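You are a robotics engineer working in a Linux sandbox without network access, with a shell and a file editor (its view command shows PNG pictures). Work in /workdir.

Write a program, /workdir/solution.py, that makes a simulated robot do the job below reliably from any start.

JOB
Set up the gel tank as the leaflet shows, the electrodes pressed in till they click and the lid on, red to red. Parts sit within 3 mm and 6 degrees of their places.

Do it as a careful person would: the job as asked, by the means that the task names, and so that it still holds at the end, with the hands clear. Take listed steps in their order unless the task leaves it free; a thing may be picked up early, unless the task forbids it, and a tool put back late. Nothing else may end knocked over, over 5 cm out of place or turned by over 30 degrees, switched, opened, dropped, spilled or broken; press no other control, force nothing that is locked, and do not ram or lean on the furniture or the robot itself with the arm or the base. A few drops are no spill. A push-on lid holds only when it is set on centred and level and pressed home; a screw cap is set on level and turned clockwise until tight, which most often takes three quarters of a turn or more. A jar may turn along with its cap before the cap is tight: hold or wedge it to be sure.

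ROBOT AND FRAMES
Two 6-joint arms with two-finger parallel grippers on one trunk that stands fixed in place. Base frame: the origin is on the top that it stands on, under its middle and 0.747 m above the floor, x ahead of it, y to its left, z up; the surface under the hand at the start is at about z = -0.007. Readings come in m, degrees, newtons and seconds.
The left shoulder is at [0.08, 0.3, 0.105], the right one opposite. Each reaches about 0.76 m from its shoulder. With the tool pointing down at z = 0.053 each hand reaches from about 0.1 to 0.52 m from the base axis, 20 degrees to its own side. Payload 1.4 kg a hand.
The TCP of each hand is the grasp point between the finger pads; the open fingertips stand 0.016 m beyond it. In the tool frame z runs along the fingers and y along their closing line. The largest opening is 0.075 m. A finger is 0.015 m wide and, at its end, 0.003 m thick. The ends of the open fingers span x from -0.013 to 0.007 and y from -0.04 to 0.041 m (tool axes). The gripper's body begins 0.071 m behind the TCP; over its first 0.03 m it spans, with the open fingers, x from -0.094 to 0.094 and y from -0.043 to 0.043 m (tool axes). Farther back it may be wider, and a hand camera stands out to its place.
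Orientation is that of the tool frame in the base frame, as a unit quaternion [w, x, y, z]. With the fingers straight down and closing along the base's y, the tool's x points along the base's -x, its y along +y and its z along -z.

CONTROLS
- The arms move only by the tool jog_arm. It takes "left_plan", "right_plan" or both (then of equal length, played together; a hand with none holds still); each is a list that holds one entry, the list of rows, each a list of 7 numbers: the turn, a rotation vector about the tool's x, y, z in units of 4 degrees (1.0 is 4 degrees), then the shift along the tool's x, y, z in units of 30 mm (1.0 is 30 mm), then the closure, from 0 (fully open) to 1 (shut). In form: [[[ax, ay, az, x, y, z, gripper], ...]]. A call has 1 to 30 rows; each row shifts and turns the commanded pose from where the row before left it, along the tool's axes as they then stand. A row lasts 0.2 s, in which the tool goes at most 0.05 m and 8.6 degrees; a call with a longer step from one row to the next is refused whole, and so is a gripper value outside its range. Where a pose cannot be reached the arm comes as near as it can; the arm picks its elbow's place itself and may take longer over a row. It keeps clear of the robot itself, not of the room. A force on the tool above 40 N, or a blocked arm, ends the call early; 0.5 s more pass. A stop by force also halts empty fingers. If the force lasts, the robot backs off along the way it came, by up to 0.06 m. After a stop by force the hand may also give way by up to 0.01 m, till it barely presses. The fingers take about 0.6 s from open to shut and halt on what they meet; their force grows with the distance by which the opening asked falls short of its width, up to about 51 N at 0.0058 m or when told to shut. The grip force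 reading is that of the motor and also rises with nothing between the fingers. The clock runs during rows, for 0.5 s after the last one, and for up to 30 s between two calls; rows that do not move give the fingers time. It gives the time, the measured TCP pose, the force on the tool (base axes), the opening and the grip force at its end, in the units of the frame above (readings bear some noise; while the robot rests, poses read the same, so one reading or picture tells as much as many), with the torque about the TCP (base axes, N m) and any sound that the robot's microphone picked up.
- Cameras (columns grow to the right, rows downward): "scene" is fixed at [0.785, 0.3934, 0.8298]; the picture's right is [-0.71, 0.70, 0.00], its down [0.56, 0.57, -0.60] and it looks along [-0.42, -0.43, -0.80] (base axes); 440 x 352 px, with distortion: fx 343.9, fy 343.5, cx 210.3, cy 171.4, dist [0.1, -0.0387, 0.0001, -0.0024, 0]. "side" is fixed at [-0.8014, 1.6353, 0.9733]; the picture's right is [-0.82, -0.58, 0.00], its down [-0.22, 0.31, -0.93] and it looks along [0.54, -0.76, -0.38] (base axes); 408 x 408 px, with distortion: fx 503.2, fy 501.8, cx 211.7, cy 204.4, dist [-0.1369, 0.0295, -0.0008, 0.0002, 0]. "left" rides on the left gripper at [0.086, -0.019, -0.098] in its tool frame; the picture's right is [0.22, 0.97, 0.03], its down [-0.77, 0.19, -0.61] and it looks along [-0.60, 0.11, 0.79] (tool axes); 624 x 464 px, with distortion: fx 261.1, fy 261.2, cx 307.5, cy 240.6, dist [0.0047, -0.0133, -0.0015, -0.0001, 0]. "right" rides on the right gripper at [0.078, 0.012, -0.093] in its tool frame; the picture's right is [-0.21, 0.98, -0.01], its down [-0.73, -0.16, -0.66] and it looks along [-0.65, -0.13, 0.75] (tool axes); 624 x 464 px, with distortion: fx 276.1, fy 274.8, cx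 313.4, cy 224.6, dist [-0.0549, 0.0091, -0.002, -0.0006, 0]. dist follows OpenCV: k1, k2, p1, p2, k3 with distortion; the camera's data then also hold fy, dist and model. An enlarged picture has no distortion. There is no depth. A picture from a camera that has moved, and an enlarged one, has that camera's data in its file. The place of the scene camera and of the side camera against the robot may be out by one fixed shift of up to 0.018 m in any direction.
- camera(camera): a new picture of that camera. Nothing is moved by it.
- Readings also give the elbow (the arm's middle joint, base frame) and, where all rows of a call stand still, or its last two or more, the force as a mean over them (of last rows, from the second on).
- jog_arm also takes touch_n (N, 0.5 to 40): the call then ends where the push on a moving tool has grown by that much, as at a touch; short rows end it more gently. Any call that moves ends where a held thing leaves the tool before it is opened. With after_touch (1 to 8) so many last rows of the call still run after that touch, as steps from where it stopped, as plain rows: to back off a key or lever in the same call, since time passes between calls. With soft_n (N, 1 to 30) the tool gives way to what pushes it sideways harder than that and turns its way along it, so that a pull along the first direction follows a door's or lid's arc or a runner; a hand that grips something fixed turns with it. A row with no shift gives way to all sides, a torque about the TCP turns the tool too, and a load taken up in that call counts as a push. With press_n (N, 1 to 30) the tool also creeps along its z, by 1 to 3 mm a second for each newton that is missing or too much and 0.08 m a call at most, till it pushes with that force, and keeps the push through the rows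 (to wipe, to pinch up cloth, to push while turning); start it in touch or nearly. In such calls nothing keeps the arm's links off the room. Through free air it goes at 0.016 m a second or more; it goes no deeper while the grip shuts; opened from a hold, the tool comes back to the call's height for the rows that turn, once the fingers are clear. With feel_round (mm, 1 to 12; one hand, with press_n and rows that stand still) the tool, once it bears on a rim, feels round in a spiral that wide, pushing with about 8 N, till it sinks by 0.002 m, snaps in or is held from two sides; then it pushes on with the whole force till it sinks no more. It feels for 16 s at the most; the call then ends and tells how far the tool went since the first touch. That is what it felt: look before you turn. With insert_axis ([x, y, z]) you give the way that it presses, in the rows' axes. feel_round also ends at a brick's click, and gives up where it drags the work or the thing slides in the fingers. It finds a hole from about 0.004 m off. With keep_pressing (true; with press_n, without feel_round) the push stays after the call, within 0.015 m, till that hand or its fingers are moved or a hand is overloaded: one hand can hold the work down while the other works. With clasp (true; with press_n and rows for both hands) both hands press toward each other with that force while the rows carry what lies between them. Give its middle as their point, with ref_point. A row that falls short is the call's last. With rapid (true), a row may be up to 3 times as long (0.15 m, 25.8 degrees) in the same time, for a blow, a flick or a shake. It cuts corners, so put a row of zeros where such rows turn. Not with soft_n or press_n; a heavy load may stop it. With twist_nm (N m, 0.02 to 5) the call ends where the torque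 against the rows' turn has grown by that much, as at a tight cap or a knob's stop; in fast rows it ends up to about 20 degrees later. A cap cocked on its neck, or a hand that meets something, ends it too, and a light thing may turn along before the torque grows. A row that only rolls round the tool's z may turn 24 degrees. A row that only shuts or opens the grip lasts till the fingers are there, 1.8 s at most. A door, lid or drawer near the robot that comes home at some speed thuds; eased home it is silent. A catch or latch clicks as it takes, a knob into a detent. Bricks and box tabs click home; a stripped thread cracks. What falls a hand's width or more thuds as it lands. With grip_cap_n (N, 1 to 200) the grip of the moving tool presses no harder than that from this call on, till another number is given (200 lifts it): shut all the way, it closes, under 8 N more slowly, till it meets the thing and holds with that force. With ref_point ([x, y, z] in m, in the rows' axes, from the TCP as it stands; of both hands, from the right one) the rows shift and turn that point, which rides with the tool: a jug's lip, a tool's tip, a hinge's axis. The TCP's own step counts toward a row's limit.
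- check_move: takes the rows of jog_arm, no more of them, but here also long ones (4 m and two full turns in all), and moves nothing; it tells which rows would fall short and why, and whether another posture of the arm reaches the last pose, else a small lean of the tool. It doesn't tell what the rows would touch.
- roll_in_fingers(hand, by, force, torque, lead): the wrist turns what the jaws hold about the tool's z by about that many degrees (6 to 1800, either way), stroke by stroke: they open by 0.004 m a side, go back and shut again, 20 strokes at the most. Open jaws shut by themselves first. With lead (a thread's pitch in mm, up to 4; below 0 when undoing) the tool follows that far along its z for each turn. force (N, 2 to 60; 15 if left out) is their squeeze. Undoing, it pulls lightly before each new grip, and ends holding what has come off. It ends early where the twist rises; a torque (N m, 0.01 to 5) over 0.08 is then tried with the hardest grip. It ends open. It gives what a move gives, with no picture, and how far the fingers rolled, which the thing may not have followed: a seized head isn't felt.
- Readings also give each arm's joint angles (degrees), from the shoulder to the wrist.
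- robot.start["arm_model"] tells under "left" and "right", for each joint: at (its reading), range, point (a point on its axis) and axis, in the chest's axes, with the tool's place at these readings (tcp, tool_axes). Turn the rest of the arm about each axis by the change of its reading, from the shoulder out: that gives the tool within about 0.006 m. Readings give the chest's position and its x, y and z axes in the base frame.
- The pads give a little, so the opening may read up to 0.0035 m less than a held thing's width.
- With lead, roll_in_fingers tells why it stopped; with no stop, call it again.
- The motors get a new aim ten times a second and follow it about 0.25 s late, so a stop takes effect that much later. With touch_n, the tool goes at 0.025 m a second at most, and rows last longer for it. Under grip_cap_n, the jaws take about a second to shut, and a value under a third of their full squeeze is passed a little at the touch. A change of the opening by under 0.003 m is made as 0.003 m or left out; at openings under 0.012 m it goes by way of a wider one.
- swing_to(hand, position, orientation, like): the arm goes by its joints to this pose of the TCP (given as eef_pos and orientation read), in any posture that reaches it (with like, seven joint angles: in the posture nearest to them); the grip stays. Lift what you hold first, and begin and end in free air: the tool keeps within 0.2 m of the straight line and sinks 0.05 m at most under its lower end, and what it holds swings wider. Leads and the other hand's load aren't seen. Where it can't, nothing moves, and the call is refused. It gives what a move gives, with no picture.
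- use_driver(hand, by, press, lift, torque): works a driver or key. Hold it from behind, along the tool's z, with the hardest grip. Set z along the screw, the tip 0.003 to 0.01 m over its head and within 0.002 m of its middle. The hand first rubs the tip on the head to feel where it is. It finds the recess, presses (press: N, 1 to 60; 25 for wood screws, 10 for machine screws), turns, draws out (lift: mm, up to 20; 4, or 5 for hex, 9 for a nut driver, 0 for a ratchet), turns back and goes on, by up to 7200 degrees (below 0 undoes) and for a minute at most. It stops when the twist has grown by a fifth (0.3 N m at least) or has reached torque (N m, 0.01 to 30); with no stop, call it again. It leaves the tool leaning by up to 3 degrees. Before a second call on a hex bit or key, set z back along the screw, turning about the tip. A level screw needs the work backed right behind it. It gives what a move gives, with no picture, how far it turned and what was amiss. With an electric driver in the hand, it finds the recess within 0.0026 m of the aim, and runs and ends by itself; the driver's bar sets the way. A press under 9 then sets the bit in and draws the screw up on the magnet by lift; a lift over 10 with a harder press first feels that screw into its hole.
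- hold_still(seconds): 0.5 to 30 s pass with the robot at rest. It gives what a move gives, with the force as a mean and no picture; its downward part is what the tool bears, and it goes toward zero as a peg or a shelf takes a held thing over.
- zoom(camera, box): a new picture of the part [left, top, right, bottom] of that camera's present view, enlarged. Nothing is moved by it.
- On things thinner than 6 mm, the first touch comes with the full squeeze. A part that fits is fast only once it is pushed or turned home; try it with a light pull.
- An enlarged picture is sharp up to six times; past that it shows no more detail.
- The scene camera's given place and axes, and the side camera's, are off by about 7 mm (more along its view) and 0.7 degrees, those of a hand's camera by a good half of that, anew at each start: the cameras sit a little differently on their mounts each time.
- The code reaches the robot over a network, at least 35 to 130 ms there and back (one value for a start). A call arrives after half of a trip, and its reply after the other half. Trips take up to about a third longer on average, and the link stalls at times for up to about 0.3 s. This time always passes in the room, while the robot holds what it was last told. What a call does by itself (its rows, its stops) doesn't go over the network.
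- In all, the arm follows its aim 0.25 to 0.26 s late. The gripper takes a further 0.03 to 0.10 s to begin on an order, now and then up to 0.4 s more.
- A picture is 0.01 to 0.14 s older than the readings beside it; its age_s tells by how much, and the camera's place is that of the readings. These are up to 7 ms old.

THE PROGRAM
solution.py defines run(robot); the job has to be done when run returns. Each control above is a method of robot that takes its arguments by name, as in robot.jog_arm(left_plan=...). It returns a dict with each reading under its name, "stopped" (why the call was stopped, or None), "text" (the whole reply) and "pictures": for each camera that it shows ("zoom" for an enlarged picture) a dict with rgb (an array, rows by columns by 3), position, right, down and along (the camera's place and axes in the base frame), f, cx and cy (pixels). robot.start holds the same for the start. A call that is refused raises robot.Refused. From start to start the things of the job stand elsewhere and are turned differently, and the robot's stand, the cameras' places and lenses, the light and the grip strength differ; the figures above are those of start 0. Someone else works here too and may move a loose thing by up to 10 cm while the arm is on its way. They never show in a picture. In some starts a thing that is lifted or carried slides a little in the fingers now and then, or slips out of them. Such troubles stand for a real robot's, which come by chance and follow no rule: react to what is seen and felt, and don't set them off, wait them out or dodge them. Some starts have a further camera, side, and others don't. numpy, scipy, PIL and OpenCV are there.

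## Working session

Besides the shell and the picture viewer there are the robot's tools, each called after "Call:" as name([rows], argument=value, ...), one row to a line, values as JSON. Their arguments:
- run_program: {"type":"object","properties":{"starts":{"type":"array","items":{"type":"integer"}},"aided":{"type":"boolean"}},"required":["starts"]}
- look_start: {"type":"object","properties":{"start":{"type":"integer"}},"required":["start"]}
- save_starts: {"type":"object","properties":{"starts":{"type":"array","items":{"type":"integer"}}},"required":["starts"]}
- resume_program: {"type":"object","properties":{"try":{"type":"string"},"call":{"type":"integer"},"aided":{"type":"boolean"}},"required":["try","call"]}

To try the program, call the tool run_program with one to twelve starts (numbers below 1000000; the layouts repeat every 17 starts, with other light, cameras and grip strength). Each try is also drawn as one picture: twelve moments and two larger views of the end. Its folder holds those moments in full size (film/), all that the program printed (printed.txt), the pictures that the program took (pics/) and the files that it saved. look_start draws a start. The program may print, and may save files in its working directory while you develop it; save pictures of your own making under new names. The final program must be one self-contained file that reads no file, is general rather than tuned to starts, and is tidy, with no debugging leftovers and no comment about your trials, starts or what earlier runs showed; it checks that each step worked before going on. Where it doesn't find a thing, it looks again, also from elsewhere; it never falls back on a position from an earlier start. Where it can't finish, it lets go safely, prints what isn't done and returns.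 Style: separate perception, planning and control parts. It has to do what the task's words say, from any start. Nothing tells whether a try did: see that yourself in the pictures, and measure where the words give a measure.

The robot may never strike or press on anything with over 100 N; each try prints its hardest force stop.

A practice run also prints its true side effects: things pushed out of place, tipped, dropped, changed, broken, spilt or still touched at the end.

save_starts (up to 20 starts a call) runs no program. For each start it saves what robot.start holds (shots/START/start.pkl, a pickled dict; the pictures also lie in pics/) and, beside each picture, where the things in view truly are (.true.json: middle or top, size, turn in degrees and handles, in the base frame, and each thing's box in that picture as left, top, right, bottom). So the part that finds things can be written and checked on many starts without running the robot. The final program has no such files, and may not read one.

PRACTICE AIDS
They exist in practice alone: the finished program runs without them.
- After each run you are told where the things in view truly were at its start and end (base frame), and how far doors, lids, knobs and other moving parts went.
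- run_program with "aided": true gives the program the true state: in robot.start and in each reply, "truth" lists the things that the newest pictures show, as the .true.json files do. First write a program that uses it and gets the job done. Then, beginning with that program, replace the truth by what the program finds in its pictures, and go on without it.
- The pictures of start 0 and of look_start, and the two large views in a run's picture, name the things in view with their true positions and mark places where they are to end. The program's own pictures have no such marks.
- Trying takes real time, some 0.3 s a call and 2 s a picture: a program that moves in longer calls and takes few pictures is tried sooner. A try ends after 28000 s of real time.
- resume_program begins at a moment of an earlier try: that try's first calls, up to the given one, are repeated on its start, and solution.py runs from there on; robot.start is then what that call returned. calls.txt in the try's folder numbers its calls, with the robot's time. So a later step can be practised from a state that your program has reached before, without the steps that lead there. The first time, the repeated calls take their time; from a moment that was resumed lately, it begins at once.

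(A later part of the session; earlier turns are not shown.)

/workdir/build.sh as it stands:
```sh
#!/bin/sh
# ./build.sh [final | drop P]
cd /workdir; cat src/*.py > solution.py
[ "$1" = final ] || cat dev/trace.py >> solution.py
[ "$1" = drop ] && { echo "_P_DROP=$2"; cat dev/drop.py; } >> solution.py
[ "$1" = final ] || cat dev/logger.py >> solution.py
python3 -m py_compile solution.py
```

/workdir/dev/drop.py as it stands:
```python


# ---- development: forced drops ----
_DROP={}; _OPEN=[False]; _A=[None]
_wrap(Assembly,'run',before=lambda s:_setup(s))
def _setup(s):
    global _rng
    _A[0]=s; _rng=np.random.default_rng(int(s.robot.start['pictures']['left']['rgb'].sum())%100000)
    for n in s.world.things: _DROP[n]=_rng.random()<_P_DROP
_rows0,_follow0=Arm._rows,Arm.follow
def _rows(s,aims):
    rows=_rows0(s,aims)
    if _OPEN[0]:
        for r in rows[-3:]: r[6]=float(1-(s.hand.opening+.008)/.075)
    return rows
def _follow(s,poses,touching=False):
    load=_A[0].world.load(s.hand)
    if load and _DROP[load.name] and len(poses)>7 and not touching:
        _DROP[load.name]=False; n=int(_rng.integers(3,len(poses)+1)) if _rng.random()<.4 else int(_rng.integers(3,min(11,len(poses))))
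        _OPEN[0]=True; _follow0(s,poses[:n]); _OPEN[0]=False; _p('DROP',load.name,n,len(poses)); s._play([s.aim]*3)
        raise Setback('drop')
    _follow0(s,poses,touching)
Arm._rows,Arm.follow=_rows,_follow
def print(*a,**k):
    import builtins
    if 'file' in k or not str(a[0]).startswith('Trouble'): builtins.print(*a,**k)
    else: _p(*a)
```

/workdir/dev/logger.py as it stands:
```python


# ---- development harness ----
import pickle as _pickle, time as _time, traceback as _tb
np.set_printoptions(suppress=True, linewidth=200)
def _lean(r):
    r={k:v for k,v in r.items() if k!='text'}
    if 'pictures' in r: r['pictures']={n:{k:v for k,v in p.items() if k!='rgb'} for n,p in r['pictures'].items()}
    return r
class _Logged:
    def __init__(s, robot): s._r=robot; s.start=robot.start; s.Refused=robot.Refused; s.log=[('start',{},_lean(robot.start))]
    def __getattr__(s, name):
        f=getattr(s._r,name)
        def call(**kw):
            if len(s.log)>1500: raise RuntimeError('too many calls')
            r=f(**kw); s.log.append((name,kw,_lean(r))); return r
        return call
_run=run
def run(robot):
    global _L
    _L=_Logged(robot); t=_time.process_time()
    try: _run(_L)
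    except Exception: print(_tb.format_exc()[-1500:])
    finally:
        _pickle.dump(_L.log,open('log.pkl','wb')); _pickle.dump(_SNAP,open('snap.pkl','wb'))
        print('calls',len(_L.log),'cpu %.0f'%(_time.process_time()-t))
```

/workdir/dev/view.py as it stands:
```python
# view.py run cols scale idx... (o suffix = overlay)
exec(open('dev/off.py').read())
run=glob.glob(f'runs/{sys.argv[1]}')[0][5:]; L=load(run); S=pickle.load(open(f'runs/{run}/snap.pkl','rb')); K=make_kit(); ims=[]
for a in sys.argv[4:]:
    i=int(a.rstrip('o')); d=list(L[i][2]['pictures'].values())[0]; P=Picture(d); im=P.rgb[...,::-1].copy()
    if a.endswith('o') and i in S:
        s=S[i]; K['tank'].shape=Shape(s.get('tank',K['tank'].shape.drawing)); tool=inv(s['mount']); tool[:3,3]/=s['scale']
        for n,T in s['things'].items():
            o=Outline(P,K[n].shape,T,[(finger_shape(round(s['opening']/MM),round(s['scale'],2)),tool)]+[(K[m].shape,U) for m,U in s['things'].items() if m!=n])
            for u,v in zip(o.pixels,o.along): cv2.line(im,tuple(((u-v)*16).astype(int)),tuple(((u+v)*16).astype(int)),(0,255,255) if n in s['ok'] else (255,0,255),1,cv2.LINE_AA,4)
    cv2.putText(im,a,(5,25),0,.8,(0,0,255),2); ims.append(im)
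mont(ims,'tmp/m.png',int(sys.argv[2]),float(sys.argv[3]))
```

```bash
cd /workdir && ./build.sh drop .7 && ls && cat ev.sh tr.sh && ls runs 2>/dev/null | tail -5
```

```text
__pycache__
build.sh
dev
ev.sh
mont.py
pics
runs
shots
solution.py
src
start0
tmp
tr.sh
#!/bin/sh
# ev.sh RUN [from]: events
for d in runs/$1*/; do echo "== $d"; grep -E "DROP|GRASP|Trouble|HOME|BLOCKED|PUT|found" $d/trace.txt | awk -v a=${2:-50} '$1>a' | sed 's/Trouble with the [a-z ]*:/!/; s/  */ /g; s/\(HOME [a-z]*\).*/\1/; s/ electrode//; s/ comb//; s/ gate//' | grep -v '! drop' | cut -c1-70 | tr '\n' ';' | cut -c1-${3:-2500}; echo; done
#!/bin/sh
# tr.sh run [from to] : short trace
f=$(ls -d runs/$1*/ | head -1)trace.txt
if [ -z "$2" ]; then grep -E "DROP|GRASP|MEET|Trouble|TAKE|HOME|BLOCKED|PUT|LEAFLET|!|press|forget" $f | cut -c1-150
else awk -v a=$2 -v b=$3 '$1>=a && $1<=b' $f | grep -vE "${4:-xxxx}" | cut -c1-${5:-190}; fi
021_start43
022_start41
022_start42
022_start43
022_start47
```

Call:
run_program(starts=[41], aided=true)

```text
start 41: the program ran to its end; ended at 1983 s after 741 calls; force stops 0; side effects: none; picture: runs/023_start41/film.png
truly, at the start (base frame, m): gel tray middle [0.47, -0.299, 0.023], turned 50.0 degrees; casting gate middle [0.416, -0.374, 0.024], turned 111.0 degrees; casting gate middle [0.406, -0.421, 0.024], turned 99.0 degrees; blue gel comb middle [0.282, -0.392, 0.025], turned -88.0 degrees; green gel comb middle [0.279, -0.304, 0.025], turned 92.0 degrees; orange gel comb middle [0.281, -0.348, 0.025], turned 92.0 degrees; gel tank lid middle [0.371, 0.119, 0.029], turned 96.0 degrees; black electrode middle [0.263, 0.122, 0.037], turned -88.0 degrees; red electrode middle [0.266, 0.059, 0.037], turned 92.0 degrees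; teal lab t-shirt middle [0.31, 0.395, 0.04], its own corners (two of the hem, then the upper outer ends) [[0.348, 0.494, -0.004], [0.331, 0.462, -0.004], [0.266, 0.491, 0.025], [0.28, 0.49, -0.002]], the middle of its top edge [0.29, 0.336, 0.073], 12% lying open; gel tank kit board middle [0.333, -0.123, 0.01], turned -88.0 degrees; gel tank leaflet middle [0.602, 0.215, 0.127], turned -84.0 degrees; gel tank middle [0.279, -0.125, 0.026], turned -88.0 degrees
truly, at the end (base frame, m): gel tray middle [0.358, -0.133, 0.045], turned 92.0 degrees; casting gate middle [0.416, -0.374, 0.024], turned 111.0 degrees; casting gate middle [0.406, -0.421, 0.024], turned 99.0 degrees; blue gel comb middle [0.282, -0.392, 0.025], turned -88.0 degrees; green gel comb middle [0.279, -0.304, 0.025], turned 92.0 degrees; orange gel comb middle [0.281, -0.348, 0.025], turned 92.0 degrees; gel tank lid middle [0.371, 0.119, 0.029], turned 96.0 degrees; black electrode middle [0.276, -0.037, 0.049], turned -88.0 degrees; red electrode middle [0.283, -0.213, 0.049], turned 92.0 degrees; teal lab t-shirt middle [0.31, 0.393, 0.037], its own corners (two of the hem, then the upper outer ends) [[0.348, 0.494, -0.004], [0.331, 0.462, -0.004], [0.266, 0.489, 0.024], [0.28, 0.489, -0.002]], the middle of its top edge [0.291, 0.324, 0.061], 13% lying open; gel tank middle [0.279, -0.125, 0.026], turned -88.0 degrees; gel tank kit board middle [0.333, -0.123, 0.01], turned -88.0 degrees; gel tank leaflet middle [0.602, 0.215, 0.127], turned -84.0 degrees
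Not done, because the tray could not be seated. Not in place: tray, lid, blue comb, green comb, orange comb, first gate, second gate.
calls 742 cpu 956
```

```bash
cd /workdir && ./ev.sh 023 50 5000
```

```text
== runs/023_start41/
54 DROP red 6 18;59 found red [281. 51. 19.] -5 up [-1. -0.09 0.02];67 ! the red isn't where it was.;69 found red [282. 50. 10.] -6 up [-1. -0.02 0.07];79 GRASP red left rim8;96 GRASP red right end;118 GRASP red left end;131 ! it can't be made out in the fingers.;137 ! it can't be made out in the fingers.;143 ! it can't be made out in the fingers.;154 GRASP red right tab;167 found tray [ 468. -300. 1.] 139 up [-0.07 0.05 1. ];189 HOME red;229 HOME black;242 ! the tray isn't where it was.;244 found tray [ 550. -328. -3.] 137 up [-0.01 0.01 1. ];264 DROP tray 21 21;296 found tray [ 343. -133. 33.] -178 up [0. 0.75 0.67];300 found tray [ 273. -259. 0.] 5 up [-0.09 0.03 1. ];303 ! no arm can take it to its seat from where it seems to be.;362 found tray [ 342. -133. 33.] 3 up [-0. -0.75 0.66];396 found tray [ 342. -130. 34.] -178 up [-0. 0.75 0.66];407 ! no arm can take it to its seat from where it seems to be.;412 found tray [ 277. -192. 5.] -177 up [-0.26 0.01 0.97];439 found tray [ 343. -133. 33.] -178 up [0. 0.75 0.67];445 ! no arm can take it to its seat from where it seems to be.;476 found tray [ 343. -133. 33.] -177 up [0.01 0.74 0.67];482 ! no arm can take it to its seat from where it seems to be.;513 found tray [ 343. -132. 33.] -178 up [0. 0.75 0.67];519 ! no arm can take it to its seat from where it seems to be.;524 found tray [ 276. -191. 6.] 2 up [ 0.27 -0.02 0.96];551 found tray [ 343. -132. 33.] -178 up [0. 0.75 0.67];557 ! no arm can take it to its seat from where it seems to be.;562 found tray [ 276. -191. 7.] 2 up [ 0.26 -0.03 0.96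];609 found tray [ 275. -188. 16.] -179 up [-0.41 -0.12 0.9 ];616 found tray [ 341. -138. 39.] 2 up [ 0.01 -0.75 0.66];619 ! no arm can take it to its seat from where it seems to be.;623 found tray [ 277. -191. 4.] -178 up [-0.22 0. 0.98];655 found tray [ 343. -131. 34.] -178 up [0. 0.75 0.66];666 ! no arm can take it to its seat from where it seems to be.;697 found tray [ 343. -132. 33.] -177 up [0. 0.75 0.66];703 ! no arm can take it to its seat from where it seems to be.;734 found tray [ 343. -132. 33.] -177 up [0. 0.75 0.67];740 ! no arm can take it to its seat from where it seems to be.;
```

View /workdir/runs/023_start41/film.png

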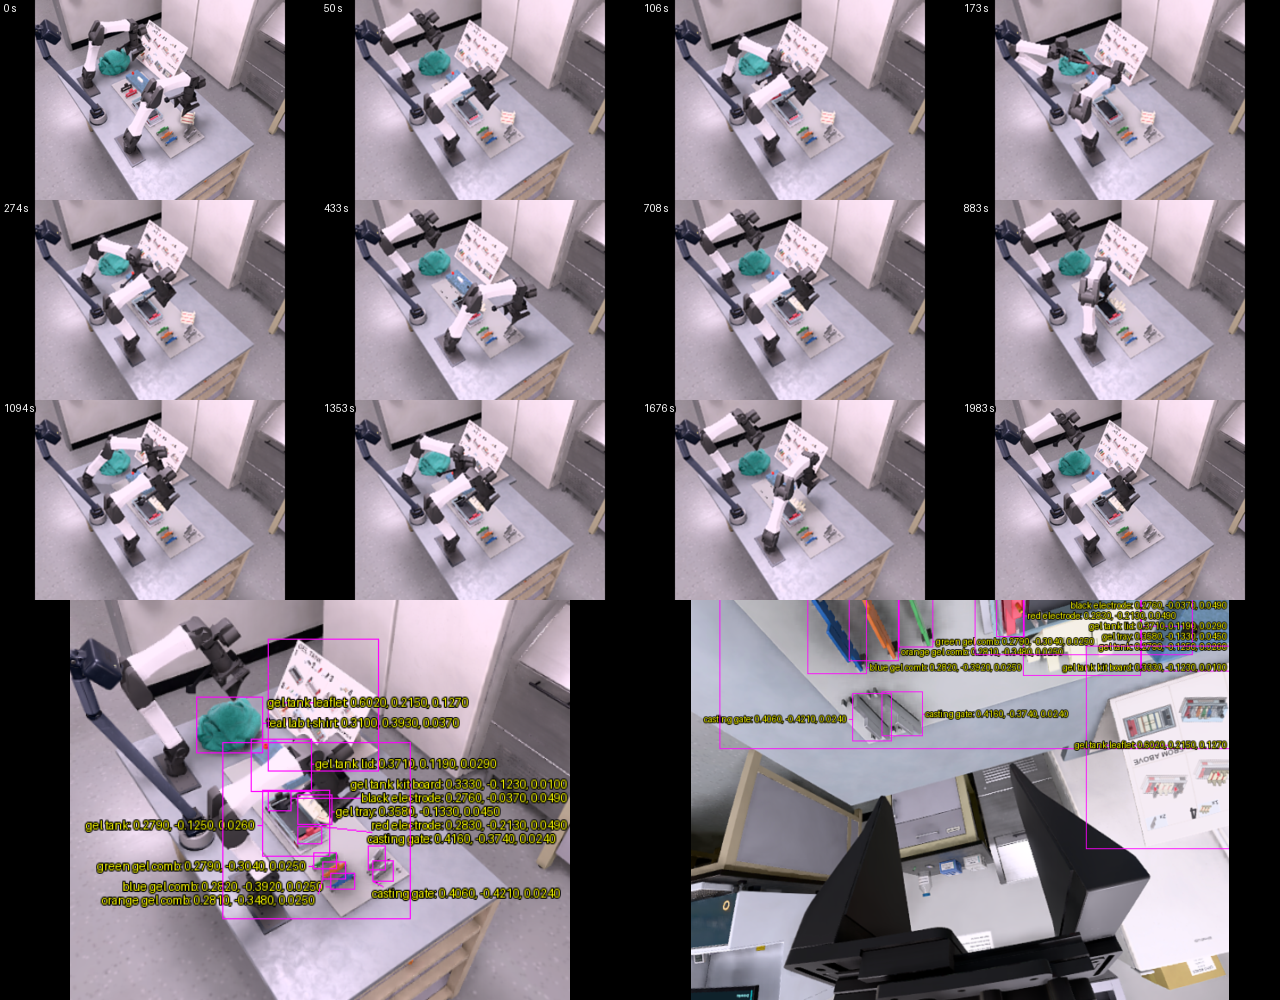

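```bash
cd /workdir && ./build.sh && cp -r src tmp/src_v6
```

```text
(no output)
```

Call:
run_program(starts=[56,57,58,59,60,61,62,64])

```text
start 56: the program ran to its end; ended at 598 s after 433 calls; force stops 0; side effects: none; picture: runs/024_start56/film.png
truly, at the start (base frame, m): gel tray middle [0.499, -0.221, 0.025], turned -94.0 degrees; casting gate middle [0.44, -0.423, 0.029], turned -47.0 degrees; casting gate middle [0.443, -0.474, 0.029], turned 96.0 degrees; blue gel comb middle [0.315, -0.433, 0.03], turned -84.0 degrees; green gel comb middle [0.307, -0.348, 0.03], turned 96.0 degrees; orange gel comb middle [0.303, -0.38, 0.026], turned 95.0 degrees; gel tank lid middle [0.428, 0.028, 0.033], turned 103.0 degrees; black electrode middle [0.266, 0.066, 0.041], turned -84.0 degrees; red electrode middle [0.276, 0.014, 0.041], turned 109.0 degrees; teal lab t-shirt middle [0.294, 0.348, 0.045], its own corners (two of the hem, then the upper outer ends) [[0.326, 0.449, 0.001], [0.311, 0.416, 0.001], [0.245, 0.44, 0.03], [0.259, 0.44, 0.003]], the middle of its top edge [0.278, 0.287, 0.078], 12% lying open; gel tank kit board middle [0.348, -0.168, 0.014], turned -84.0 degrees; gel tank middle [0.296, -0.173, 0.031], turned -84.0 degrees; gel tank leaflet middle [0.603, 0.158, 0.132], turned -84.0 degrees; teal sample box right lid wing middle [0.482, -0.518, -0.184], turned to 0.0 degrees (shut 90.0, open 0.0); teal sample box right back ear middle [0.401, -0.537, -0.184], turned to 0.0 degrees (shut 90.0, open 0.0); teal sample box right side middle [0.318, -0.545, -0.184], turned to 0.0 degrees (shut 90.0, open 0.0)
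truly, at the end (base frame, m): gel tray middle [0.297, -0.174, 0.05], turned -85.0 degrees; casting gate middle [0.292, -0.119, 0.051], turned -85.0 degrees; casting gate middle [0.302, -0.227, 0.051], turned 96.0 degrees; blue gel comb middle [0.337, 0.099, 0.046], turned -9.0 degrees; green gel comb middle [0.307, -0.348, 0.03], turned 96.0 degrees; orange gel comb middle [0.303, -0.38, 0.026], turned 95.0 degrees; gel tank lid middle [0.428, 0.028, 0.033], turned 103.0 degrees; black electrode middle [0.288, -0.087, 0.053], turned -85.0 degrees; red electrode middle [0.305, -0.259, 0.053], turned 96.0 degrees; teal lab t-shirt middle [0.294, 0.348, 0.045], its own corners (two of the hem, then the upper outer ends) [[0.326, 0.449, 0.001], [0.311, 0.416, 0.001], [0.245, 0.44, 0.03], [0.259, 0.44, 0.003]], the middle of its top edge [0.278, 0.287, 0.078], 12% lying open; gel tank middle [0.296, -0.173, 0.031], turned -84.0 degrees; gel tank kit board middle [0.348, -0.168, 0.014], turned -84.0 degrees; gel tank leaflet middle [0.603, 0.158, 0.132], turned -84.0 degrees
truly, parts that move: teal sample box right lid wing turns from 90 (shut) to 0 (open) degrees: 0 at the start, 0 to 0 on the way, 0 at the end; teal sample box right back ear turns from 90 (shut) to 0 (open) degrees: 0 at the start, 0 to 0 on the way, 0 at the end; teal sample box right side turns from 90 (shut) to 0 (open) degrees: 0 at the start, 0 to 0 on the way, 0 at the end; teal sample box right front ear turns from 90 (shut) to 0 (open) degrees: -0 at the start, -0 to -0 on the way, -0 at the end
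Trouble with the blue comb: stopped in row 15 (right hand): the held thing left the tool; the commanded pose is now the measured one.
Trouble with the blue comb: the other hand doesn't see it.
Trouble with the blue comb: the other hand doesn't see it.
Trouble with the blue comb: the other hand doesn't see it.
Trouble with the blue comb: the other hand doesn't see it.
Trouble with the blue comb: the other hand doesn't see it.
Trouble with the blue comb: the other hand doesn't see it.
Trouble with the blue comb: the other hand doesn't see it.
Trouble with the blue comb: the other hand doesn't see it.
Trouble with the blue comb: the other hand doesn't see it.
Trouble with the blue comb: the other hand doesn't see it.
Not done, because the blue comb could not be seated. Not in place: lid, blue comb, green comb, orange comb.
calls 434 cpu 72

start 57: the program ran to its end; ended at 471 s after 408 calls; force stops 0; side effects: none; picture: runs/024_start57/film.png
truly, at the start (base frame, m): gel tray middle [0.518, -0.3, 0.015], turned 177.0 degrees; casting gate middle [0.406, -0.434, 0.024], turned 95.0 degrees; casting gate middle [0.403, -0.492, 0.024], turned 59.0 degrees; blue gel comb middle [0.275, -0.442, 0.025], turned -88.0 degrees; green gel comb middle [0.271, -0.367, 0.021], turned 91.0 degrees; orange gel comb middle [0.273, -0.398, 0.025], turned 92.0 degrees; gel tank lid middle [0.4, 0.067, 0.029], turned 98.0 degrees; black electrode middle [0.256, 0.074, 0.037], turned -88.0 degrees; red electrode middle [0.263, 0.027, 0.037], turned 96.0 degrees; teal lab t-shirt middle [0.303, 0.346, 0.04], its own corners (two of the hem, then the upper outer ends) [[0.341, 0.445, -0.004], [0.324, 0.413, -0.004], [0.259, 0.442, 0.025], [0.273, 0.441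, -0.002]], the middle of its top edge [0.283, 0.286, 0.072], 12% lying open; gel tank leaflet middle [0.601, 0.156, 0.127], turned -91.0 degrees; gel tank middle [0.272, -0.174, 0.026], turned -88.0 degrees; gel tank kit board middle [0.325, -0.172, 0.01], turned -88.0 degrees
truly, at the end (base frame, m): gel tray middle [0.271, -0.174, 0.047], turned -88.0 degrees; casting gate middle [0.274, -0.229, 0.048], turned 92.0 degrees; casting gate middle [0.27, -0.118, 0.048], turned 92.0 degrees; blue gel comb middle [0.271, -0.145, 0.05], turned -88.0 degrees; green gel comb middle [0.273, -0.174, 0.05], turned 92.0 degrees; orange gel comb middle [0.274, -0.204, 0.05], turned 91.0 degrees; gel tank lid middle [0.271, -0.175, 0.069], turned -88.0 degrees; black electrode middle [0.268, -0.085, 0.049], turned -88.0 degrees; red electrode middle [0.275, -0.262, 0.049], turned 92.0 degrees; teal lab t-shirt middle [0.302, 0.346, 0.04], its own corners (two of the hem, then the upper outer ends) [[0.341, 0.445, -0.004], [0.324, 0.413, -0.005], [0.259, 0.442, 0.025], [0.273, 0.441, -0.002]], the middle of its top edge [0.283, 0.287, 0.073], 12% lying open; gel tank middle [0.272, -0.174, 0.026], turned -88.0 degrees; gel tank kit board middle [0.325, -0.172, 0.01], turned -88.0 degrees; gel tank leaflet middle [0.601, 0.156, 0.127], turned -91.0 degrees
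calls 409 cpu 45

start 58: the program ran to its end; ended at 483 s after 443 calls; force stops 0; side effects: none; picture: runs/024_start58/film.png
truly, at the start (base frame, m): gel tray middle [0.47, -0.299, 0.023], turned 50.0 degrees; casting gate middle [0.416, -0.374, 0.024], turned 111.0 degrees; casting gate middle [0.406, -0.421, 0.024], turned 99.0 degrees; blue gel comb middle [0.282, -0.392, 0.025], turned -88.0 degrees; green gel comb middle [0.279, -0.304, 0.025], turned 92.0 degrees; orange gel comb middle [0.281, -0.348, 0.025], turned 92.0 degrees; gel tank lid middle [0.371, 0.119, 0.029], turned 96.0 degrees; black electrode middle [0.263, 0.122, 0.037], turned -88.0 degrees; red electrode middle [0.266, 0.059, 0.037], turned 92.0 degrees; teal lab t-shirt middle [0.31, 0.395, 0.04], its own corners (two of the hem, then the upper outer ends) [[0.348, 0.494, -0.004], [0.331, 0.462, -0.004], [0.266, 0.491, 0.025], [0.28, 0.49, -0.002]], the middle of its top edge [0.29, 0.336, 0.073], 12% lying open; gel tank kit board middle [0.333, -0.123, 0.01], turned -88.0 degrees; gel tank leaflet middle [0.602, 0.215, 0.127], turned -84.0 degrees; gel tank middle [0.279, -0.125, 0.026], turned -88.0 degrees
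truly, at the end (base frame, m): gel tray middle [0.28, -0.125, 0.047], turned 92.0 degrees; casting gate middle [0.281, -0.181, 0.048], turned 92.0 degrees; casting gate middle [0.277, -0.07, 0.048], turned 92.0 degrees; blue gel comb middle [0.279, -0.097, 0.05], turned -88.0 degrees; green gel comb middle [0.279, -0.126, 0.05], turned 92.0 degrees; orange gel comb middle [0.281, -0.154, 0.05], turned 92.0 degrees; gel tank lid middle [0.279, -0.126, 0.069], turned -88.0 degrees; black electrode middle [0.276, -0.037, 0.049], turned -88.0 degrees; red electrode middle [0.282, -0.213, 0.049], turned 92.0 degrees; teal lab t-shirt middle [0.31, 0.395, 0.04], its own corners (two of the hem, then the upper outer ends) [[0.348, 0.494, -0.004], [0.331, 0.462, -0.004], [0.266, 0.491, 0.025], [0.28, 0.489, -0.002]], the middle of its top edge [0.29, 0.336, 0.074], 13% lying open; gel tank middle [0.279, -0.125, 0.026], turned -88.0 degrees; gel tank kit board middle [0.333, -0.123, 0.01], turned -88.0 degrees; gel tank leaflet middle [0.602, 0.215, 0.127], turned -84.0 degrees
calls 444 cpu 42

start 59: the program ran to its end; ended at 456 s after 410 calls; force stops 0; side effects: none; picture: runs/024_start59/film.png
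truly, at the start (base frame, m): gel tray middle [0.493, -0.267, 0.021], turned -23.0 degrees; casting gate middle [0.449, -0.393, 0.022], turned -56.0 degrees; casting gate middle [0.461, -0.435, 0.022], turned 98.0 degrees; blue gel comb middle [0.315, -0.395, 0.023], turned -84.0 degrees; green gel comb middle [0.31, -0.343, 0.021], turned 82.0 degrees; orange gel comb middle [0.306, -0.309, 0.023], turned 96.0 degrees; gel tank lid middle [0.374, 0.113, 0.027], turned 98.0 degrees; black electrode middle [0.261, 0.111, 0.035], turned -84.0 degrees; red electrode middle [0.267, 0.049, 0.035], turned 96.0 degrees; teal lab t-shirt middle [0.287, 0.389, 0.038], its own corners (two of the hem, then the upper outer ends) [[0.318, 0.491, -0.006], [0.304, 0.458, -0.006], [0.237, 0.481, 0.023], [0.251, 0.482, -0.003]], the middle of its top edge [0.272, 0.329, 0.071], 12% lying open; gel tank kit board middle [0.346, -0.126, 0.008], turned -84.0 degrees; gel tank middle [0.294, -0.132, 0.024], turned -84.0 degrees; gel tank leaflet middle [0.601, 0.173, 0.125], turned -83.0 degrees; manifold base middle [0.56, 0.135, -0.151], turned -84.0 degrees; vacuum manifold kit board middle [0.494, 0.136, -0.181], turned -84.0 degrees
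truly, at the end (base frame, m): gel tray middle [0.293, -0.132, 0.044], turned 96.0 degrees; casting gate middle [0.287, -0.077, 0.045], turned -84.0 degrees; casting gate middle [0.299, -0.186, 0.045], turned 96.0 degrees; blue gel comb middle [0.29, -0.103, 0.048], turned -84.0 degrees; green gel comb middle [0.294, -0.132, 0.048], turned 96.0 degrees; orange gel comb middle [0.297, -0.16, 0.048], turned 96.0 degrees; gel tank lid middle [0.294, -0.132, 0.067], turned -84.0 degrees; black electrode middle [0.284, -0.045, 0.047], turned -84.0 degrees; red electrode middle [0.303, -0.218, 0.047], turned 96.0 degrees; teal lab t-shirt middle [0.287, 0.389, 0.038], its own corners (two of the hem, then the upper outer ends) [[0.318, 0.491, -0.006], [0.304, 0.458, -0.006], [0.237, 0.481, 0.023], [0.251, 0.482, -0.003]], the middle of its top edge [0.272, 0.329, 0.071], 12% lying open; gel tank middle [0.294, -0.132, 0.024], turned -84.0 degrees; gel tank kit board middle [0.346, -0.126, 0.008], turned -84.0 degrees; gel tank leaflet middle [0.601, 0.173, 0.125], turned -83.0 degrees
calls 411 cpu 37

start 60: the program ran to its end; ended at 461 s after 386 calls; force stops 0; side effects: none; picture: runs/024_start60/film.png
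truly, at the start (base frame, m): gel tray middle [0.496, -0.214, 0.018], turned -59.0 degrees; casting gate middle [0.394, -0.399, 0.022], turned 81.0 degrees; casting gate middle [0.426, -0.438, 0.022], turned -79.0 degrees; blue gel comb middle [0.285, -0.413, 0.023], turned -85.0 degrees; green gel comb middle [0.285, -0.336, 0.019], turned 80.0 degrees; orange gel comb middle [0.263, -0.379, 0.019], turned 104.0 degrees; gel tank lid middle [0.359, 0.083, 0.026], turned 86.0 degrees; black electrode middle [0.243, 0.085, 0.034], turned -85.0 degrees; red electrode middle [0.243, 0.047, 0.034], turned 97.0 degrees; teal lab t-shirt middle [0.275, 0.366, 0.038], its own corners (two of the hem, then the upper outer ends) [[0.308, 0.467, -0.005], [0.293, 0.435, -0.005], [0.227, 0.46, 0.024], [0.241, 0.46, -0.003]], the middle of its top edge [0.257, 0.303, 0.069], 13% lying open; gel tank leaflet middle [0.562, 0.173, 0.126], turned -77.0 degrees; gel tank kit board middle [0.321, -0.15, 0.008], turned -85.0 degrees; gel tank middle [0.27, -0.154, 0.024], turned -85.0 degrees
truly, at the end (base frame, m): gel tray middle [0.27, -0.155, 0.044], turned -86.0 degrees; casting gate middle [0.275, -0.208, 0.045], turned 95.0 degrees; casting gate middle [0.266, -0.1, 0.045], turned -85.0 degrees; blue gel comb middle [0.268, -0.127, 0.048], turned -85.0 degrees; green gel comb middle [0.271, -0.155, 0.048], turned 94.0 degrees; orange gel comb middle [0.273, -0.183, 0.048], turned 94.0 degrees; gel tank lid middle [0.27, -0.155, 0.066], turned -85.0 degrees; black electrode middle [0.263, -0.069, 0.046], turned 95.0 degrees; red electrode middle [0.277, -0.24, 0.046], turned 95.0 degrees; teal lab t-shirt middle [0.275, 0.366, 0.038], its own corners (two of the hem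, then the upper outer ends) [[0.308, 0.467, -0.005], [0.293, 0.435, -0.005], [0.227, 0.46, 0.024], [0.241, 0.46, -0.003]], the middle of its top edge [0.257, 0.303, 0.069], 13% lying open; gel tank middle [0.27, -0.154, 0.024], turned -85.0 degrees; gel tank kit board middle [0.322, -0.15, 0.008], turned -85.0 degrees; gel tank leaflet middle [0.562, 0.173, 0.126], turned -77.0 degrees
calls 387 cpu 40

start 61: the program ran to its end; ended at 429 s after 393 calls; force stops 0; side effects: none; picture: runs/024_start61/film.png
truly, at the start (base frame, m): gel tray middle [0.425, -0.218, 0.027], turned 70.0 degrees; casting gate middle [0.391, -0.401, 0.028], turned 104.0 degrees; casting gate middle [0.377, -0.432, 0.028], turned 94.0 degrees; blue gel comb middle [0.259, -0.407, 0.029], turned -87.0 degrees; green gel comb middle [0.254, -0.324, 0.029], turned 93.0 degrees; orange gel comb middle [0.246, -0.354, 0.026], turned -100.0 degrees; gel tank lid middle [0.353, 0.078, 0.033], turned 93.0 degrees; black electrode middle [0.232, 0.083, 0.04], turned -87.0 degrees; red electrode middle [0.235, 0.023, 0.04], turned 93.0 degrees; teal lab t-shirt middle [0.27, 0.368, 0.045], its own corners (two of the hem, then the upper outer ends) [[0.306, 0.468, 0.001], [0.29, 0.436, 0.001], [0.225, 0.463, 0.03], [0.239, 0.462, 0.004]], the middle of its top edge [0.251, 0.307, 0.077], 13% lying open; gel tank leaflet middle [0.539, 0.166, 0.132], turned -81.0 degrees; gel tank kit board middle [0.302, -0.15, 0.015], turned -87.0 degrees; gel tank middle [0.251, -0.152, 0.03], turned -87.0 degrees; teal sample box right side middle [0.256, -0.525, -0.184], turned to 0.0 degrees (shut 90.0, open 0.0); orange tube case middle [0.424, -0.608, -0.175], turned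 -105.0 degrees
truly, at the end (base frame, m): gel tray middle [0.251, -0.153, 0.05], turned 93.0 degrees; casting gate middle [0.254, -0.206, 0.051], turned 93.0 degrees; casting gate middle [0.249, -0.1, 0.051], turned 93.0 degrees; blue gel comb middle [0.251, -0.125, 0.053], turned -87.0 degrees; green gel comb middle [0.252, -0.153, 0.053], turned 93.0 degrees; orange gel comb middle [0.253, -0.181, 0.053], turned -87.0 degrees; gel tank lid middle [0.251, -0.153, 0.071], turned -87.0 degrees; black electrode middle [0.247, -0.068, 0.052], turned -87.0 degrees; red electrode middle [0.256, -0.237, 0.052], turned 93.0 degrees; teal lab t-shirt middle [0.27, 0.368, 0.045], its own corners (two of the hem, then the upper outer ends) [[0.306, 0.468, 0.001], [0.29, 0.436, 0.001], [0.225, 0.463, 0.03], [0.239, 0.462, 0.004]], the middle of its top edge [0.251, 0.307, 0.077], 13% lying open; gel tank middle [0.251, -0.152, 0.03], turned -87.0 degrees; gel tank kit board middle [0.302, -0.15, 0.015], turned -87.0 degrees; gel tank leaflet middle [0.539, 0.166, 0.132], turned -81.0 degrees
truly, parts that move: teal sample box right side turns from 90 (shut) to 0 (open) degrees: 0 at the start, 0 to 0 on the way, 0 at the end
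calls 394 cpu 35

start 62: the program ran to its end; ended at 528 s after 416 calls; force stops 0; side effects: none; picture: runs/024_start62/film.png
truly, at the start (base frame, m): gel tray middle [0.388, -0.391, 0.019], turned -77.0 degrees; casting gate middle [0.314, -0.488, 0.02], turned 68.0 degrees; casting gate middle [0.321, -0.533, 0.02], turned 84.0 degrees; blue gel comb middle [0.195, -0.474, 0.021], turned -97.0 degrees; green gel comb middle [0.203, -0.4, 0.017], turned 79.0 degrees; orange gel comb middle [0.195, -0.425, 0.017], turned 75.0 degrees; gel tank lid middle [0.365, 0.007, 0.024], turned 86.0 degrees; black electrode middle [0.256, 0.028, 0.032], turned -97.0 degrees; red electrode middle [0.255, -0.031, 0.032], turned 78.0 degrees; teal lab t-shirt middle [0.344, 0.295, 0.035], its own corners (two of the hem, then the upper outer ends) [[0.397, 0.387, -0.008], [0.375, 0.358, -0.008], [0.316, 0.396, 0.021], [0.329, 0.393, -0.006]], the middle of its top edge [0.315, 0.238, 0.068], 13% lying open; gel tank leaflet middle [0.586, 0.064, 0.123], turned -98.0 degrees; gel tank middle [0.233, -0.214, 0.022], turned -97.0 degrees; vacuum manifold kit board middle [0.488, 0.002, -0.184], turned -97.0 degrees; gel tank kit board middle [0.286, -0.221, 0.006], turned -97.0 degrees
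truly, at the end (base frame, m): gel tray middle [0.233, -0.214, 0.042], turned 83.0 degrees; casting gate middle [0.227, -0.269, 0.043], turned 83.0 degrees; casting gate middle [0.239, -0.16, 0.043], turned 83.0 degrees; blue gel comb middle [0.237, -0.186, 0.046], turned -97.0 degrees; green gel comb middle [0.233, -0.215, 0.046], turned 83.0 degrees; orange gel comb middle [0.23, -0.243, 0.046], turned 83.0 degrees; gel tank lid middle [0.233, -0.214, 0.064], turned -97.0 degrees; black electrode middle [0.244, -0.128, 0.044], turned -97.0 degrees; red electrode middle [0.223, -0.301, 0.044], turned 83.0 degrees; teal lab t-shirt middle [0.344, 0.294, 0.034], its own corners (two of the hem, then the upper outer ends) [[0.397, 0.387, -0.008], [0.375, 0.358, -0.008], [0.316, 0.394, 0.02], [0.329, 0.393, -0.006]], the middle of its top edge [0.315, 0.231, 0.062], 13% lying open; gel tank middle [0.233, -0.214, 0.022], turned -97.0 degrees; gel tank kit board middle [0.286, -0.221, 0.006], turned -97.0 degrees; gel tank leaflet middle [0.586, 0.064, 0.123], turned -98.0 degrees
calls 417 cpu 38

start 64: the program ran to its end; ended at 482 s after 417 calls; force stops 0; side effects: none; picture: runs/024_start64/film.png
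truly, at the start (base frame, m): gel tray middle [0.5, -0.296, 0.023], turned 15.0 degrees; casting gate middle [0.384, -0.429, 0.027], turned -65.0 degrees; casting gate middle [0.39, -0.46, 0.027], turned 99.0 degrees; blue gel comb middle [0.282, -0.41, 0.028], turned -88.0 degrees; green gel comb middle [0.28, -0.322, 0.028], turned -89.0 degrees; orange gel comb middle [0.272, -0.352, 0.024], turned 83.0 degrees; gel tank lid middle [0.391, 0.091, 0.031], turned 98.0 degrees; black electrode middle [0.268, 0.106, 0.04], turned -88.0 degrees; red electrode middle [0.269, 0.043, 0.04], turned 92.0 degrees; teal lab t-shirt middle [0.318, 0.378, 0.042], its own corners (two of the hem, then the upper outer ends) [[0.356, 0.476, -0.002], [0.339, 0.445, -0.002], [0.274, 0.474, 0.028], [0.288, 0.473, 0.001]], the middle of its top edge [0.298, 0.318, 0.075], 13% lying open; gel tank leaflet middle [0.599, 0.188, 0.129], turned -90.0 degrees; gel tank middle [0.281, -0.142, 0.029], turned -88.0 degrees; gel tank kit board middle [0.335, -0.14, 0.012], turned -88.0 degrees
truly, at the end (base frame, m): gel tray middle [0.281, -0.142, 0.049], turned 91.0 degrees; casting gate middle [0.28, -0.086, 0.05], turned -88.0 degrees; casting gate middle [0.283, -0.197, 0.05], turned 92.0 degrees; blue gel comb middle [0.281, -0.113, 0.053], turned -89.0 degrees; green gel comb middle [0.282, -0.142, 0.053], turned -88.0 degrees; orange gel comb middle [0.283, -0.171, 0.053], turned 91.0 degrees; gel tank lid middle [0.282, -0.143, 0.072], turned -88.0 degrees; black electrode middle [0.279, -0.053, 0.052], turned -89.0 degrees; red electrode middle [0.284, -0.231, 0.052], turned 92.0 degrees; teal lab t-shirt middle [0.317, 0.377, 0.04], its own corners (two of the hem, then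 the upper outer ends) [[0.356, 0.476, -0.002], [0.339, 0.445, -0.002], [0.275, 0.472, 0.026], [0.288, 0.472, 0.001]], the middle of its top edge [0.298, 0.309, 0.065], 13% lying open; gel tank middle [0.281, -0.142, 0.029], turned -88.0 degrees; gel tank kit board middle [0.335, -0.14, 0.012], turned -88.0 degrees; gel tank leaflet middle [0.599, 0.188, 0.129], turned -90.0 degrees
calls 418 cpu 36
```

```bash
cd /workdir; ./tr.sh 024_start56 | tail -48 | head -22; ./tr.sh 024_start56 240 335 "zzz" 170
```

```text
39 LEAFLET ['blue', 'green', 'orange']
39 TAKE red electrode right lean -6 open 24 [276.  16.   7.]
78   press (14,) {} [ 303.  -260.1   73.4] f [-0.2, 0.9, 10.9] {'heard': 'snap'}
78 HOME red electrode [ 0.3  1.3  2.2  0.1 -0.3  0.3] scale 0.951
83 TAKE black electrode right lean -6 open 24 [266.  69.   9.]
110   press (14,) {} [285.2 -86.7  72.1] f [-1.6, 0.2, 11.6] {'heard': 'snap'}
110 HOME black electrode [ 0.1 -2.   0.4 -0.2 -0.1  0. ] scale 0.949
115 TAKE tray right lean 6 open 17 [ 499. -220.    3.]
151 HOME tray [ 1.1  0.9  0.4  0.2 -0.1  0.1] scale 0.948
156 TAKE first gate right lean -6 open 20 [ 443. -424.    5.]
198 HOME first gate [ 0.4 -0.   0.6  0.  -0.1 -0. ] scale 0.947
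203 TAKE second gate right lean -6 open 20 [ 446. -475.    5.]
234 HOME second gate [ 0.6  0.3  1.9  0.1 -0.2  0.1] scale 0.948
239 TAKE blue comb right lean 0 open 18 [ 318. -434.   10.]
255   ! follow Setback('stopped in row 15 (right hand): the held thing left the tool; the commanded pose is now the measured one')
256   forget blue comb 11 [ 336. -249.  108.]
265   forget blue comb 1 [ 328. -301.   32.]
276 TAKE blue comb right lean 0 open 37 [ 350. -280.    9.]
283 GRASP blue comb right rim10
290 MEET rim10 -> end [323.  11. 257.] [ 0.3   0.82 -0.49] [ 0.79 -0.5  -0.35]
299 GRASP blue comb left end
310 MEET end -> tab [348.   1. 222.] [ 0.35 -0.86 -0.37] [ 0.84  0.53 -0.14]
240   move r 12 [ 311. -394.  120.] err [ 0.3 -1.8  0.3  0.1 -0.1  0.2] f [-3.2, 2.1, -1.7]  
241    look r tank+0.39/186(2.9,0.4) blue+0.42/65(0.7,0.6) green+0.48/69(0.5,0.6) orang+0.49/46(5.1,3.5)
242    zoom r blue+0.59/112(0.6,0.5)
243   move r 4 [ 316. -434.  120.] err [-1.  -1.5  0.1 -0.1  0.  -0. ] f [-1.0, 1.3, -1.7]  
244   move r 4 [ 316. -434.   78.] err [ 0.5 -0.4  1.2  0.1  0.1  0.1] f [0.0, -0.6, 0.3]  
245    look r blue+0.47/60(0.5,0.7) green+0.49/90(1.0,0.4) orang+0.52/83(0.2,0.6)
246    zoom r blue+0.67/81(0.4,0.1)
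247   move r 2 [ 316. -434.   67.] err [-0.1 -0.1 -1.   0.1  0.  -0.1] f [0.7, -1.2, 0.9]  
248   move r 4 [ 316. -434.   50.] err [-1.4 -0.2 -2.6  0.2  0.4 -0.1] f [2.1, -1.3, 0.5]  
249   move r 1 [ 316. -434.   50.] err [-0.8  0.5 -1.9  0.1  0.4  0. ] f [-0.8, 0.7, -0.7]  
250   move r 1 [ 316. -434.   50.] err [ 0.1 -0.3 -0.3  0.2  0.1 -0.1] f [-0.2, 0.0, -0.3]  
251   grip 0.003 51.1 [ 316.2 -434.5   49.6] f [0.4, 0.1, 1.1] 
252   move r 4 [ 316. -434.   80.] err [ 0.5 -0.  -0.5 -0.1 -0.2 -0. ] f [0.0, 0.3, -0.9]  
253    look r blue+0.53/33(2.2,1.1) green+0.49/90(0.4,0.3) orang+0.51/83(1.2,0.6)
254    zoom r blue+0.65/55(1.4,0.1)
254   in hand [-0.1  1.1  1.5  0.7  0.3 -0.1]
255   ! follow Setback('stopped in row 15 (right hand): the held thing left the tool; the commanded pose is now the measured one')
256   forget blue comb 11 [ 336. -249.  108.]
257   move r 4 [ 316. -249.  146.] err [-0.   0.1  2.6  0.2 -0.1 -0.4] f [0.8, 0.1, 0.9]  
258    look r tank+0.56/203(1.4,0.2) lid+0.62/60(2.1,0.7) green+0.36/75(1.4,0.1) orang+0.40/89(0.4,0.9)
259   move r 6 [ 316. -304.  146.] err [-2.4 -1.   0.5 -0.4  0.3  0.3] f [0.4, 1.1, 1.6]  
260    look r blue-0.31/33 tank+0.49/203(1.3,0.5) lid+0.69/35(2.9,0.8) green+0.36/61(1.3,0.8) orang+0.39/74(0.9,0.6)
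260   found blue comb [ 330. -301.   29.] -178 up [-0.12  0.46  0.88]
261    zoom r blue+0.54/101(3.1,0.8)
262   move r 6 [ 309. -246.  146.] err [-0.5  1.1 -0.7 -0.  -0.1 -0.2] f [-0.3, -0.1, -0.2]  
263    look r tank+0.53/190(1.0,0.3) lid+0.62/59(2.8,1.2) blue-0.04/61 green+0.37/75(0.8,0.3) orang+0.40/89(0.5,0.8)
264   move r 8 [ 364. -331.  146.] err [-1.   0.1  0.7 -0.2  0.   0.3] f [-1.1, 1.1, -0.9]  
265   forget blue comb 1 [ 328. -301.   32.]
265    look r blue-0.35/40 tank+0.49/206(1.9,0.7) green+0.45/70(1.0,0.4) orang+0.42/74(0.7,0.2)
266   move r 8 [ 371. -219.  146.] err [-0.5  0.7 -0.8  0.1  0.1 -0.3] f [-1.0, -0.7, -0.2]  
267    look r blue-0.34/54 tank+0.49/182(0.2,0.2) lid+0.63/67(1.1,0.5) green+0.54/87(1.8,0.3) orang+0.46/86(2.1,0.6)
268   move r 11 [ 249. -283.  146.] err [-0.3 -0.7 -0.4 -0.   0.2 -0.1] f [1.6, 0.6, 1.2]  
269    look r blue-0.35/63 tank+0.48/155(0.5,0.5) lid+0.61/47(2.9,0.9) green+0.34/53(0.5,0.6) orang+0.34/49(0.6,0.8)
270   move r 8 [ 241. -214.  146.] err [ 0.7  1.6  0.3  0.1 -0.1 -0.3] f [-1.4, -1.0, -0.7]  
271    look r blue-0.42/34 tank+0.47/129(0.7,0.4) lid+0.66/43(6.3,0.8) green+0.33/63(1.6,0.6) orang+0.38/66(1.5,0.6)
272   move r 13 [ 336. -359.  146.] err [ 0.6 -0.5 -0.1 -0.1 -0.3 -0. ] f [0.3, 0.5, -0.8]  
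273    look r blue-0.42/22 tank+0.46/190(2.7,0.5) green+0.46/55(1.3,0.8) orang+0.50/70(1.0,0.6)
273   found blue comb [ 349. -281.   11.] 5 up [-1.   -0.02 -0.02]
274    zoom r blue+0.71/163(0.4,0.4)
275   move r 13 [ 350. -171.  146.] err [-0.4  0.6 -0.3 -0.2 -0.4 -0.1] f [-0.4, -1.6, -0.7]  
276    look r tank+0.54/179(0.6,0.5) lid+0.58/62(2.5,0.8) blue+0.54/56(3.3,2.0) green+0.62/103(1.4,0.5) orang+0.62/75(2.5,0.8)
276 TAKE blue comb right lean 0 open 37 [ 350. -280.    9.]
277   move r 11 [ 386. -329.  121.] err [-1.2 -0.1 -0.7 -0.1  0.4  0.2] f [-0.4, 0.8, 0.0]  
278    look r tank+0.46/182(2.0,0.6) blue+0.65/130(1.3,1.4) green+0.50/49(7.1,2.1) orang+0.39/54(1.4,0.6)
279    zoom r blue+0.71/169(0.8,0.5)
280   move r 4 [ 382. -290.  121.] err [ 0.3  1.4 -1.5  0.1  0.3  0.1] f [4.2, -0.6, 0.5]  
281   move r 6 [ 382. -290.   50.] err [-0.1 -0.9 -0.1  0.2 -0.1 -0.4] f [3.2, 0.6, 0.8]  
282    look r tank+0.40/200(1.3,0.5) blue+0.71/169(0.5,1.0) green+0.64/79(0.6,0.2) orang+0.68/84(0.3,0.9)
283    zoom r blue+0.75/179(0.5,0.7)
283 GRASP blue comb right rim10
284   move r 2 [ 382. -289.   29.] err [ 0.6  0.2  0.3  0.  -0.3 -0.1] f [2.8, -0.3, 1.4]  
285   move r 1 [ 382. -289.   29.] err [-0.5 -0.3 -0.4 -0.1 -0.1 -0.1] f [-1.2, 0.6, 0.1]  
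286   move r 3 [ 382. -289.   18.] err [-0.4  0.2  4.4  0.   0.1  0.2] f [-0.8, 0.2, 4.2]  
287   grip 0.0216 50.9 [ 381.7 -291.6   22.2] f [-0.1, -0.3, 2.8] 
288   move r 4 [ 381. -291.   52.] err [ 0.3 -0.3 -2.6 -0.2  0.6 -0. ] f [-0.4, -1.4, -0.1]  
289    look r tank+0.41/199(3.4,0.4) blue+0.72/169(1.8,1.5) green+0.61/76(1.4,0.3) orang+0.65/90(0.3,0.9)
290    zoom r blue+0.74/175(0.1,0.4)
290   in hand [ 1.5 -0.5 -0.6  1.2  0.5  0.2]
290 MEET rim10 -> end [323.  11. 257.] [ 0.3   0.82 -0.49] [ 0.79 -0.5  -0.35]
291   move r 22 [337. -20. 244.] err [-0.1  1.4  2.4 -0.3  0.1  0. ] f [1.0, -0.9, 0.2]  
292    look r tank+0.55/160(1.9,0.4) lid+0.60/46(2.3,2.9) blue+0.65/163(0.7,1.2)
293    zoom r blue+0.66/171(0.3,0.8)
294   move l 23 [206.  74. 290.] err [ 0.8  0.6 -1.   0.1  0.3  0.4] f [0.9, -0.3, 0.7]  
295    look l lid+0.62/88(3.9,1.2) blue+0.36/46(6.9,1.8)
296    zoom l blue+0.42/109(1.5,0.7)
297   move l 6 [256.  44. 269.] err [ 0.7 -0.1 -0.6 -0.3 -0.1  0.1] f [-0.5, 0.9, 0.5]  
298    look l lid+0.74/75(1.6,0.4) blue+0.46/59(3.7,1.3)
299    zoom l blue+0.52/103(2.1,0.5)
299 GRASP blue comb left end
300   move l 2 [269.  37. 264.] err [ 0.4 -0.7 -1.  -0.1  0.   0. ] f [-0.2, 0.4, 1.1]  
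301   move l 1 [269.  37. 264.] err [ 0.6 -0.9  1.8 -0.2 -0.1  0. ] f [-0.3, -1.0, -0.8]  
302   move l 1 [269.  37. 264.] err [-0.4  0.5  0.6 -0.  -0.  -0.1] f [-0.1, -0.4, 1.1]  
303   move l 4 [280.  29. 259.] err [ 0.3 -0.5 -0.7  0.1  0.2  0.2] f [1.1, -0.1, 0.4]  
304   grip 0.0028 51.1 [280.6  28.7 258.4] f [0.2, 0.3, 0.4] 
306   grip 0.0304 0.1 [338.8 -19.2 245.9] f [1.1, 0.0, 0.4] 
307   move r 8 [311. -91. 291.] err [-0.3  0.7  0.4  0.4 -0.8 -0. ] f [-0.1, 0.5, -0.9]  
308   move r 16 [ 280. -300.  250.] err [-3.8 -0.   1.7  0.2  0.4  0.4] f [-0.1, -0.2, -0.3]  
309    look l lid+0.75/71(1.4,0.5) blue+0.49/45(4.9,0.6)
310    zoom l blue+0.47/77(5.7,0.8)
310 MEET end -> tab [348.   1. 222.] [ 0.35 -0.86 -0.37] [ 0.84  0.53 -0.14]
311   move l 14 [314.  32. 243.] err [ 1.2 -0.5 -1.4  0.   0.6  0.2] f [-0.4, -0.3, -0.1]  
312    look l tank+0.52/146(2.0,0.5) lid+0.66/98(3.8,0.8) blue+0.46/47(3.5,1.0)
313    zoom l blue+0.42/77(2.5,0.7)
314   move r 28 [238. -61. 243.] err [-0.2 -0.6  2.7  0.1 -0.2 -0.3] f [0.2, -0.3, 0.8]  
315    look r lid+0.68/45(6.6,0.6) blue-0.22/51
316    zoom r blue-0.20/77
317   move r 6 [291. -34. 232.] err [ 1.6 -1.1 -0.1 -0.4 -0.4 -0.3] f [0.1, -1.3, -1.4]  
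318   move r 1 [291. -34. 232.] err [-0.1  1.1  1.1  0.2 -0.1  0.2] f [0.8, -0.2, -0.1]  
319    look r lid+0.66/52(4.4,0.4) blue-0.27/56
320    zoom r blue-0.26/97
321 MEET end -> tab [348.   1. 222.] [ 0.34 -0.87 -0.36] [ 0.84  0.53 -0.14]
322   move r 24 [ 280. -300.  250.] err [-0.8  1.   0.9 -0.  -0.3 -0.5] f [-1.2, 0.5, -2.1]  
323   move l 3 [314.  33. 244.] err [ 1.  -0.1 -1.5  0.2  0.   0.1] f [0.6, 0.0, -0.3]  
324    look l tank+0.53/152(1.2,0.2) lid+0.67/99(2.4,0.8) blue+0.47/45(2.6,0.4)
325    zoom l blue+0.43/77(1.3,0.7)
326   move r 28 [237. -59. 242.] err [ 0.3  0.8 -1.1 -0.5  0.  -0.1] f [0.9, -1.1, -1.0]  
327    look r lid+0.68/46(5.8,0.7) blue-0.19/50
328    zoom r blue-0.21/77
329   move r 5 [290. -33. 232.] err [ 1.2 -0.6  1.3 -0.1 -0.2 -0.1] f [-1.0, -2.1, -2.5]  
330    look r lid+0.68/52(4.1,0.4) blue-0.22/55
331    zoom r blue-0.23/77
332 MEET end -> tab [348.   1. 222.] [ 0.35 -0.86 -0.37] [ 0.84  0.53 -0.14]
333   move r 24 [ 280. -300.  250.] err [ 4.5  0.8  0.8  0.1 -0.7  0.3] f [-0.3, 0.6, -0.9]  
334   move l 3 [313.  34. 244.] err [ 0.2 -0.2  0.4 -0.   0.3  0.1] f [0.4, -0.3, 0.0]  
335    look l tank+0.53/147(1.3,0.3) lid+0.66/98(2.5,0.9) blue+0.48/45(2.2,0.4)
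```

```bash
cd /workdir; export OMP_NUM_THREADS=1; python3 dev/view.py 024_start56 3 .8 310o 313o 315o 316o 319o 320o
```

```text
(no output)
```

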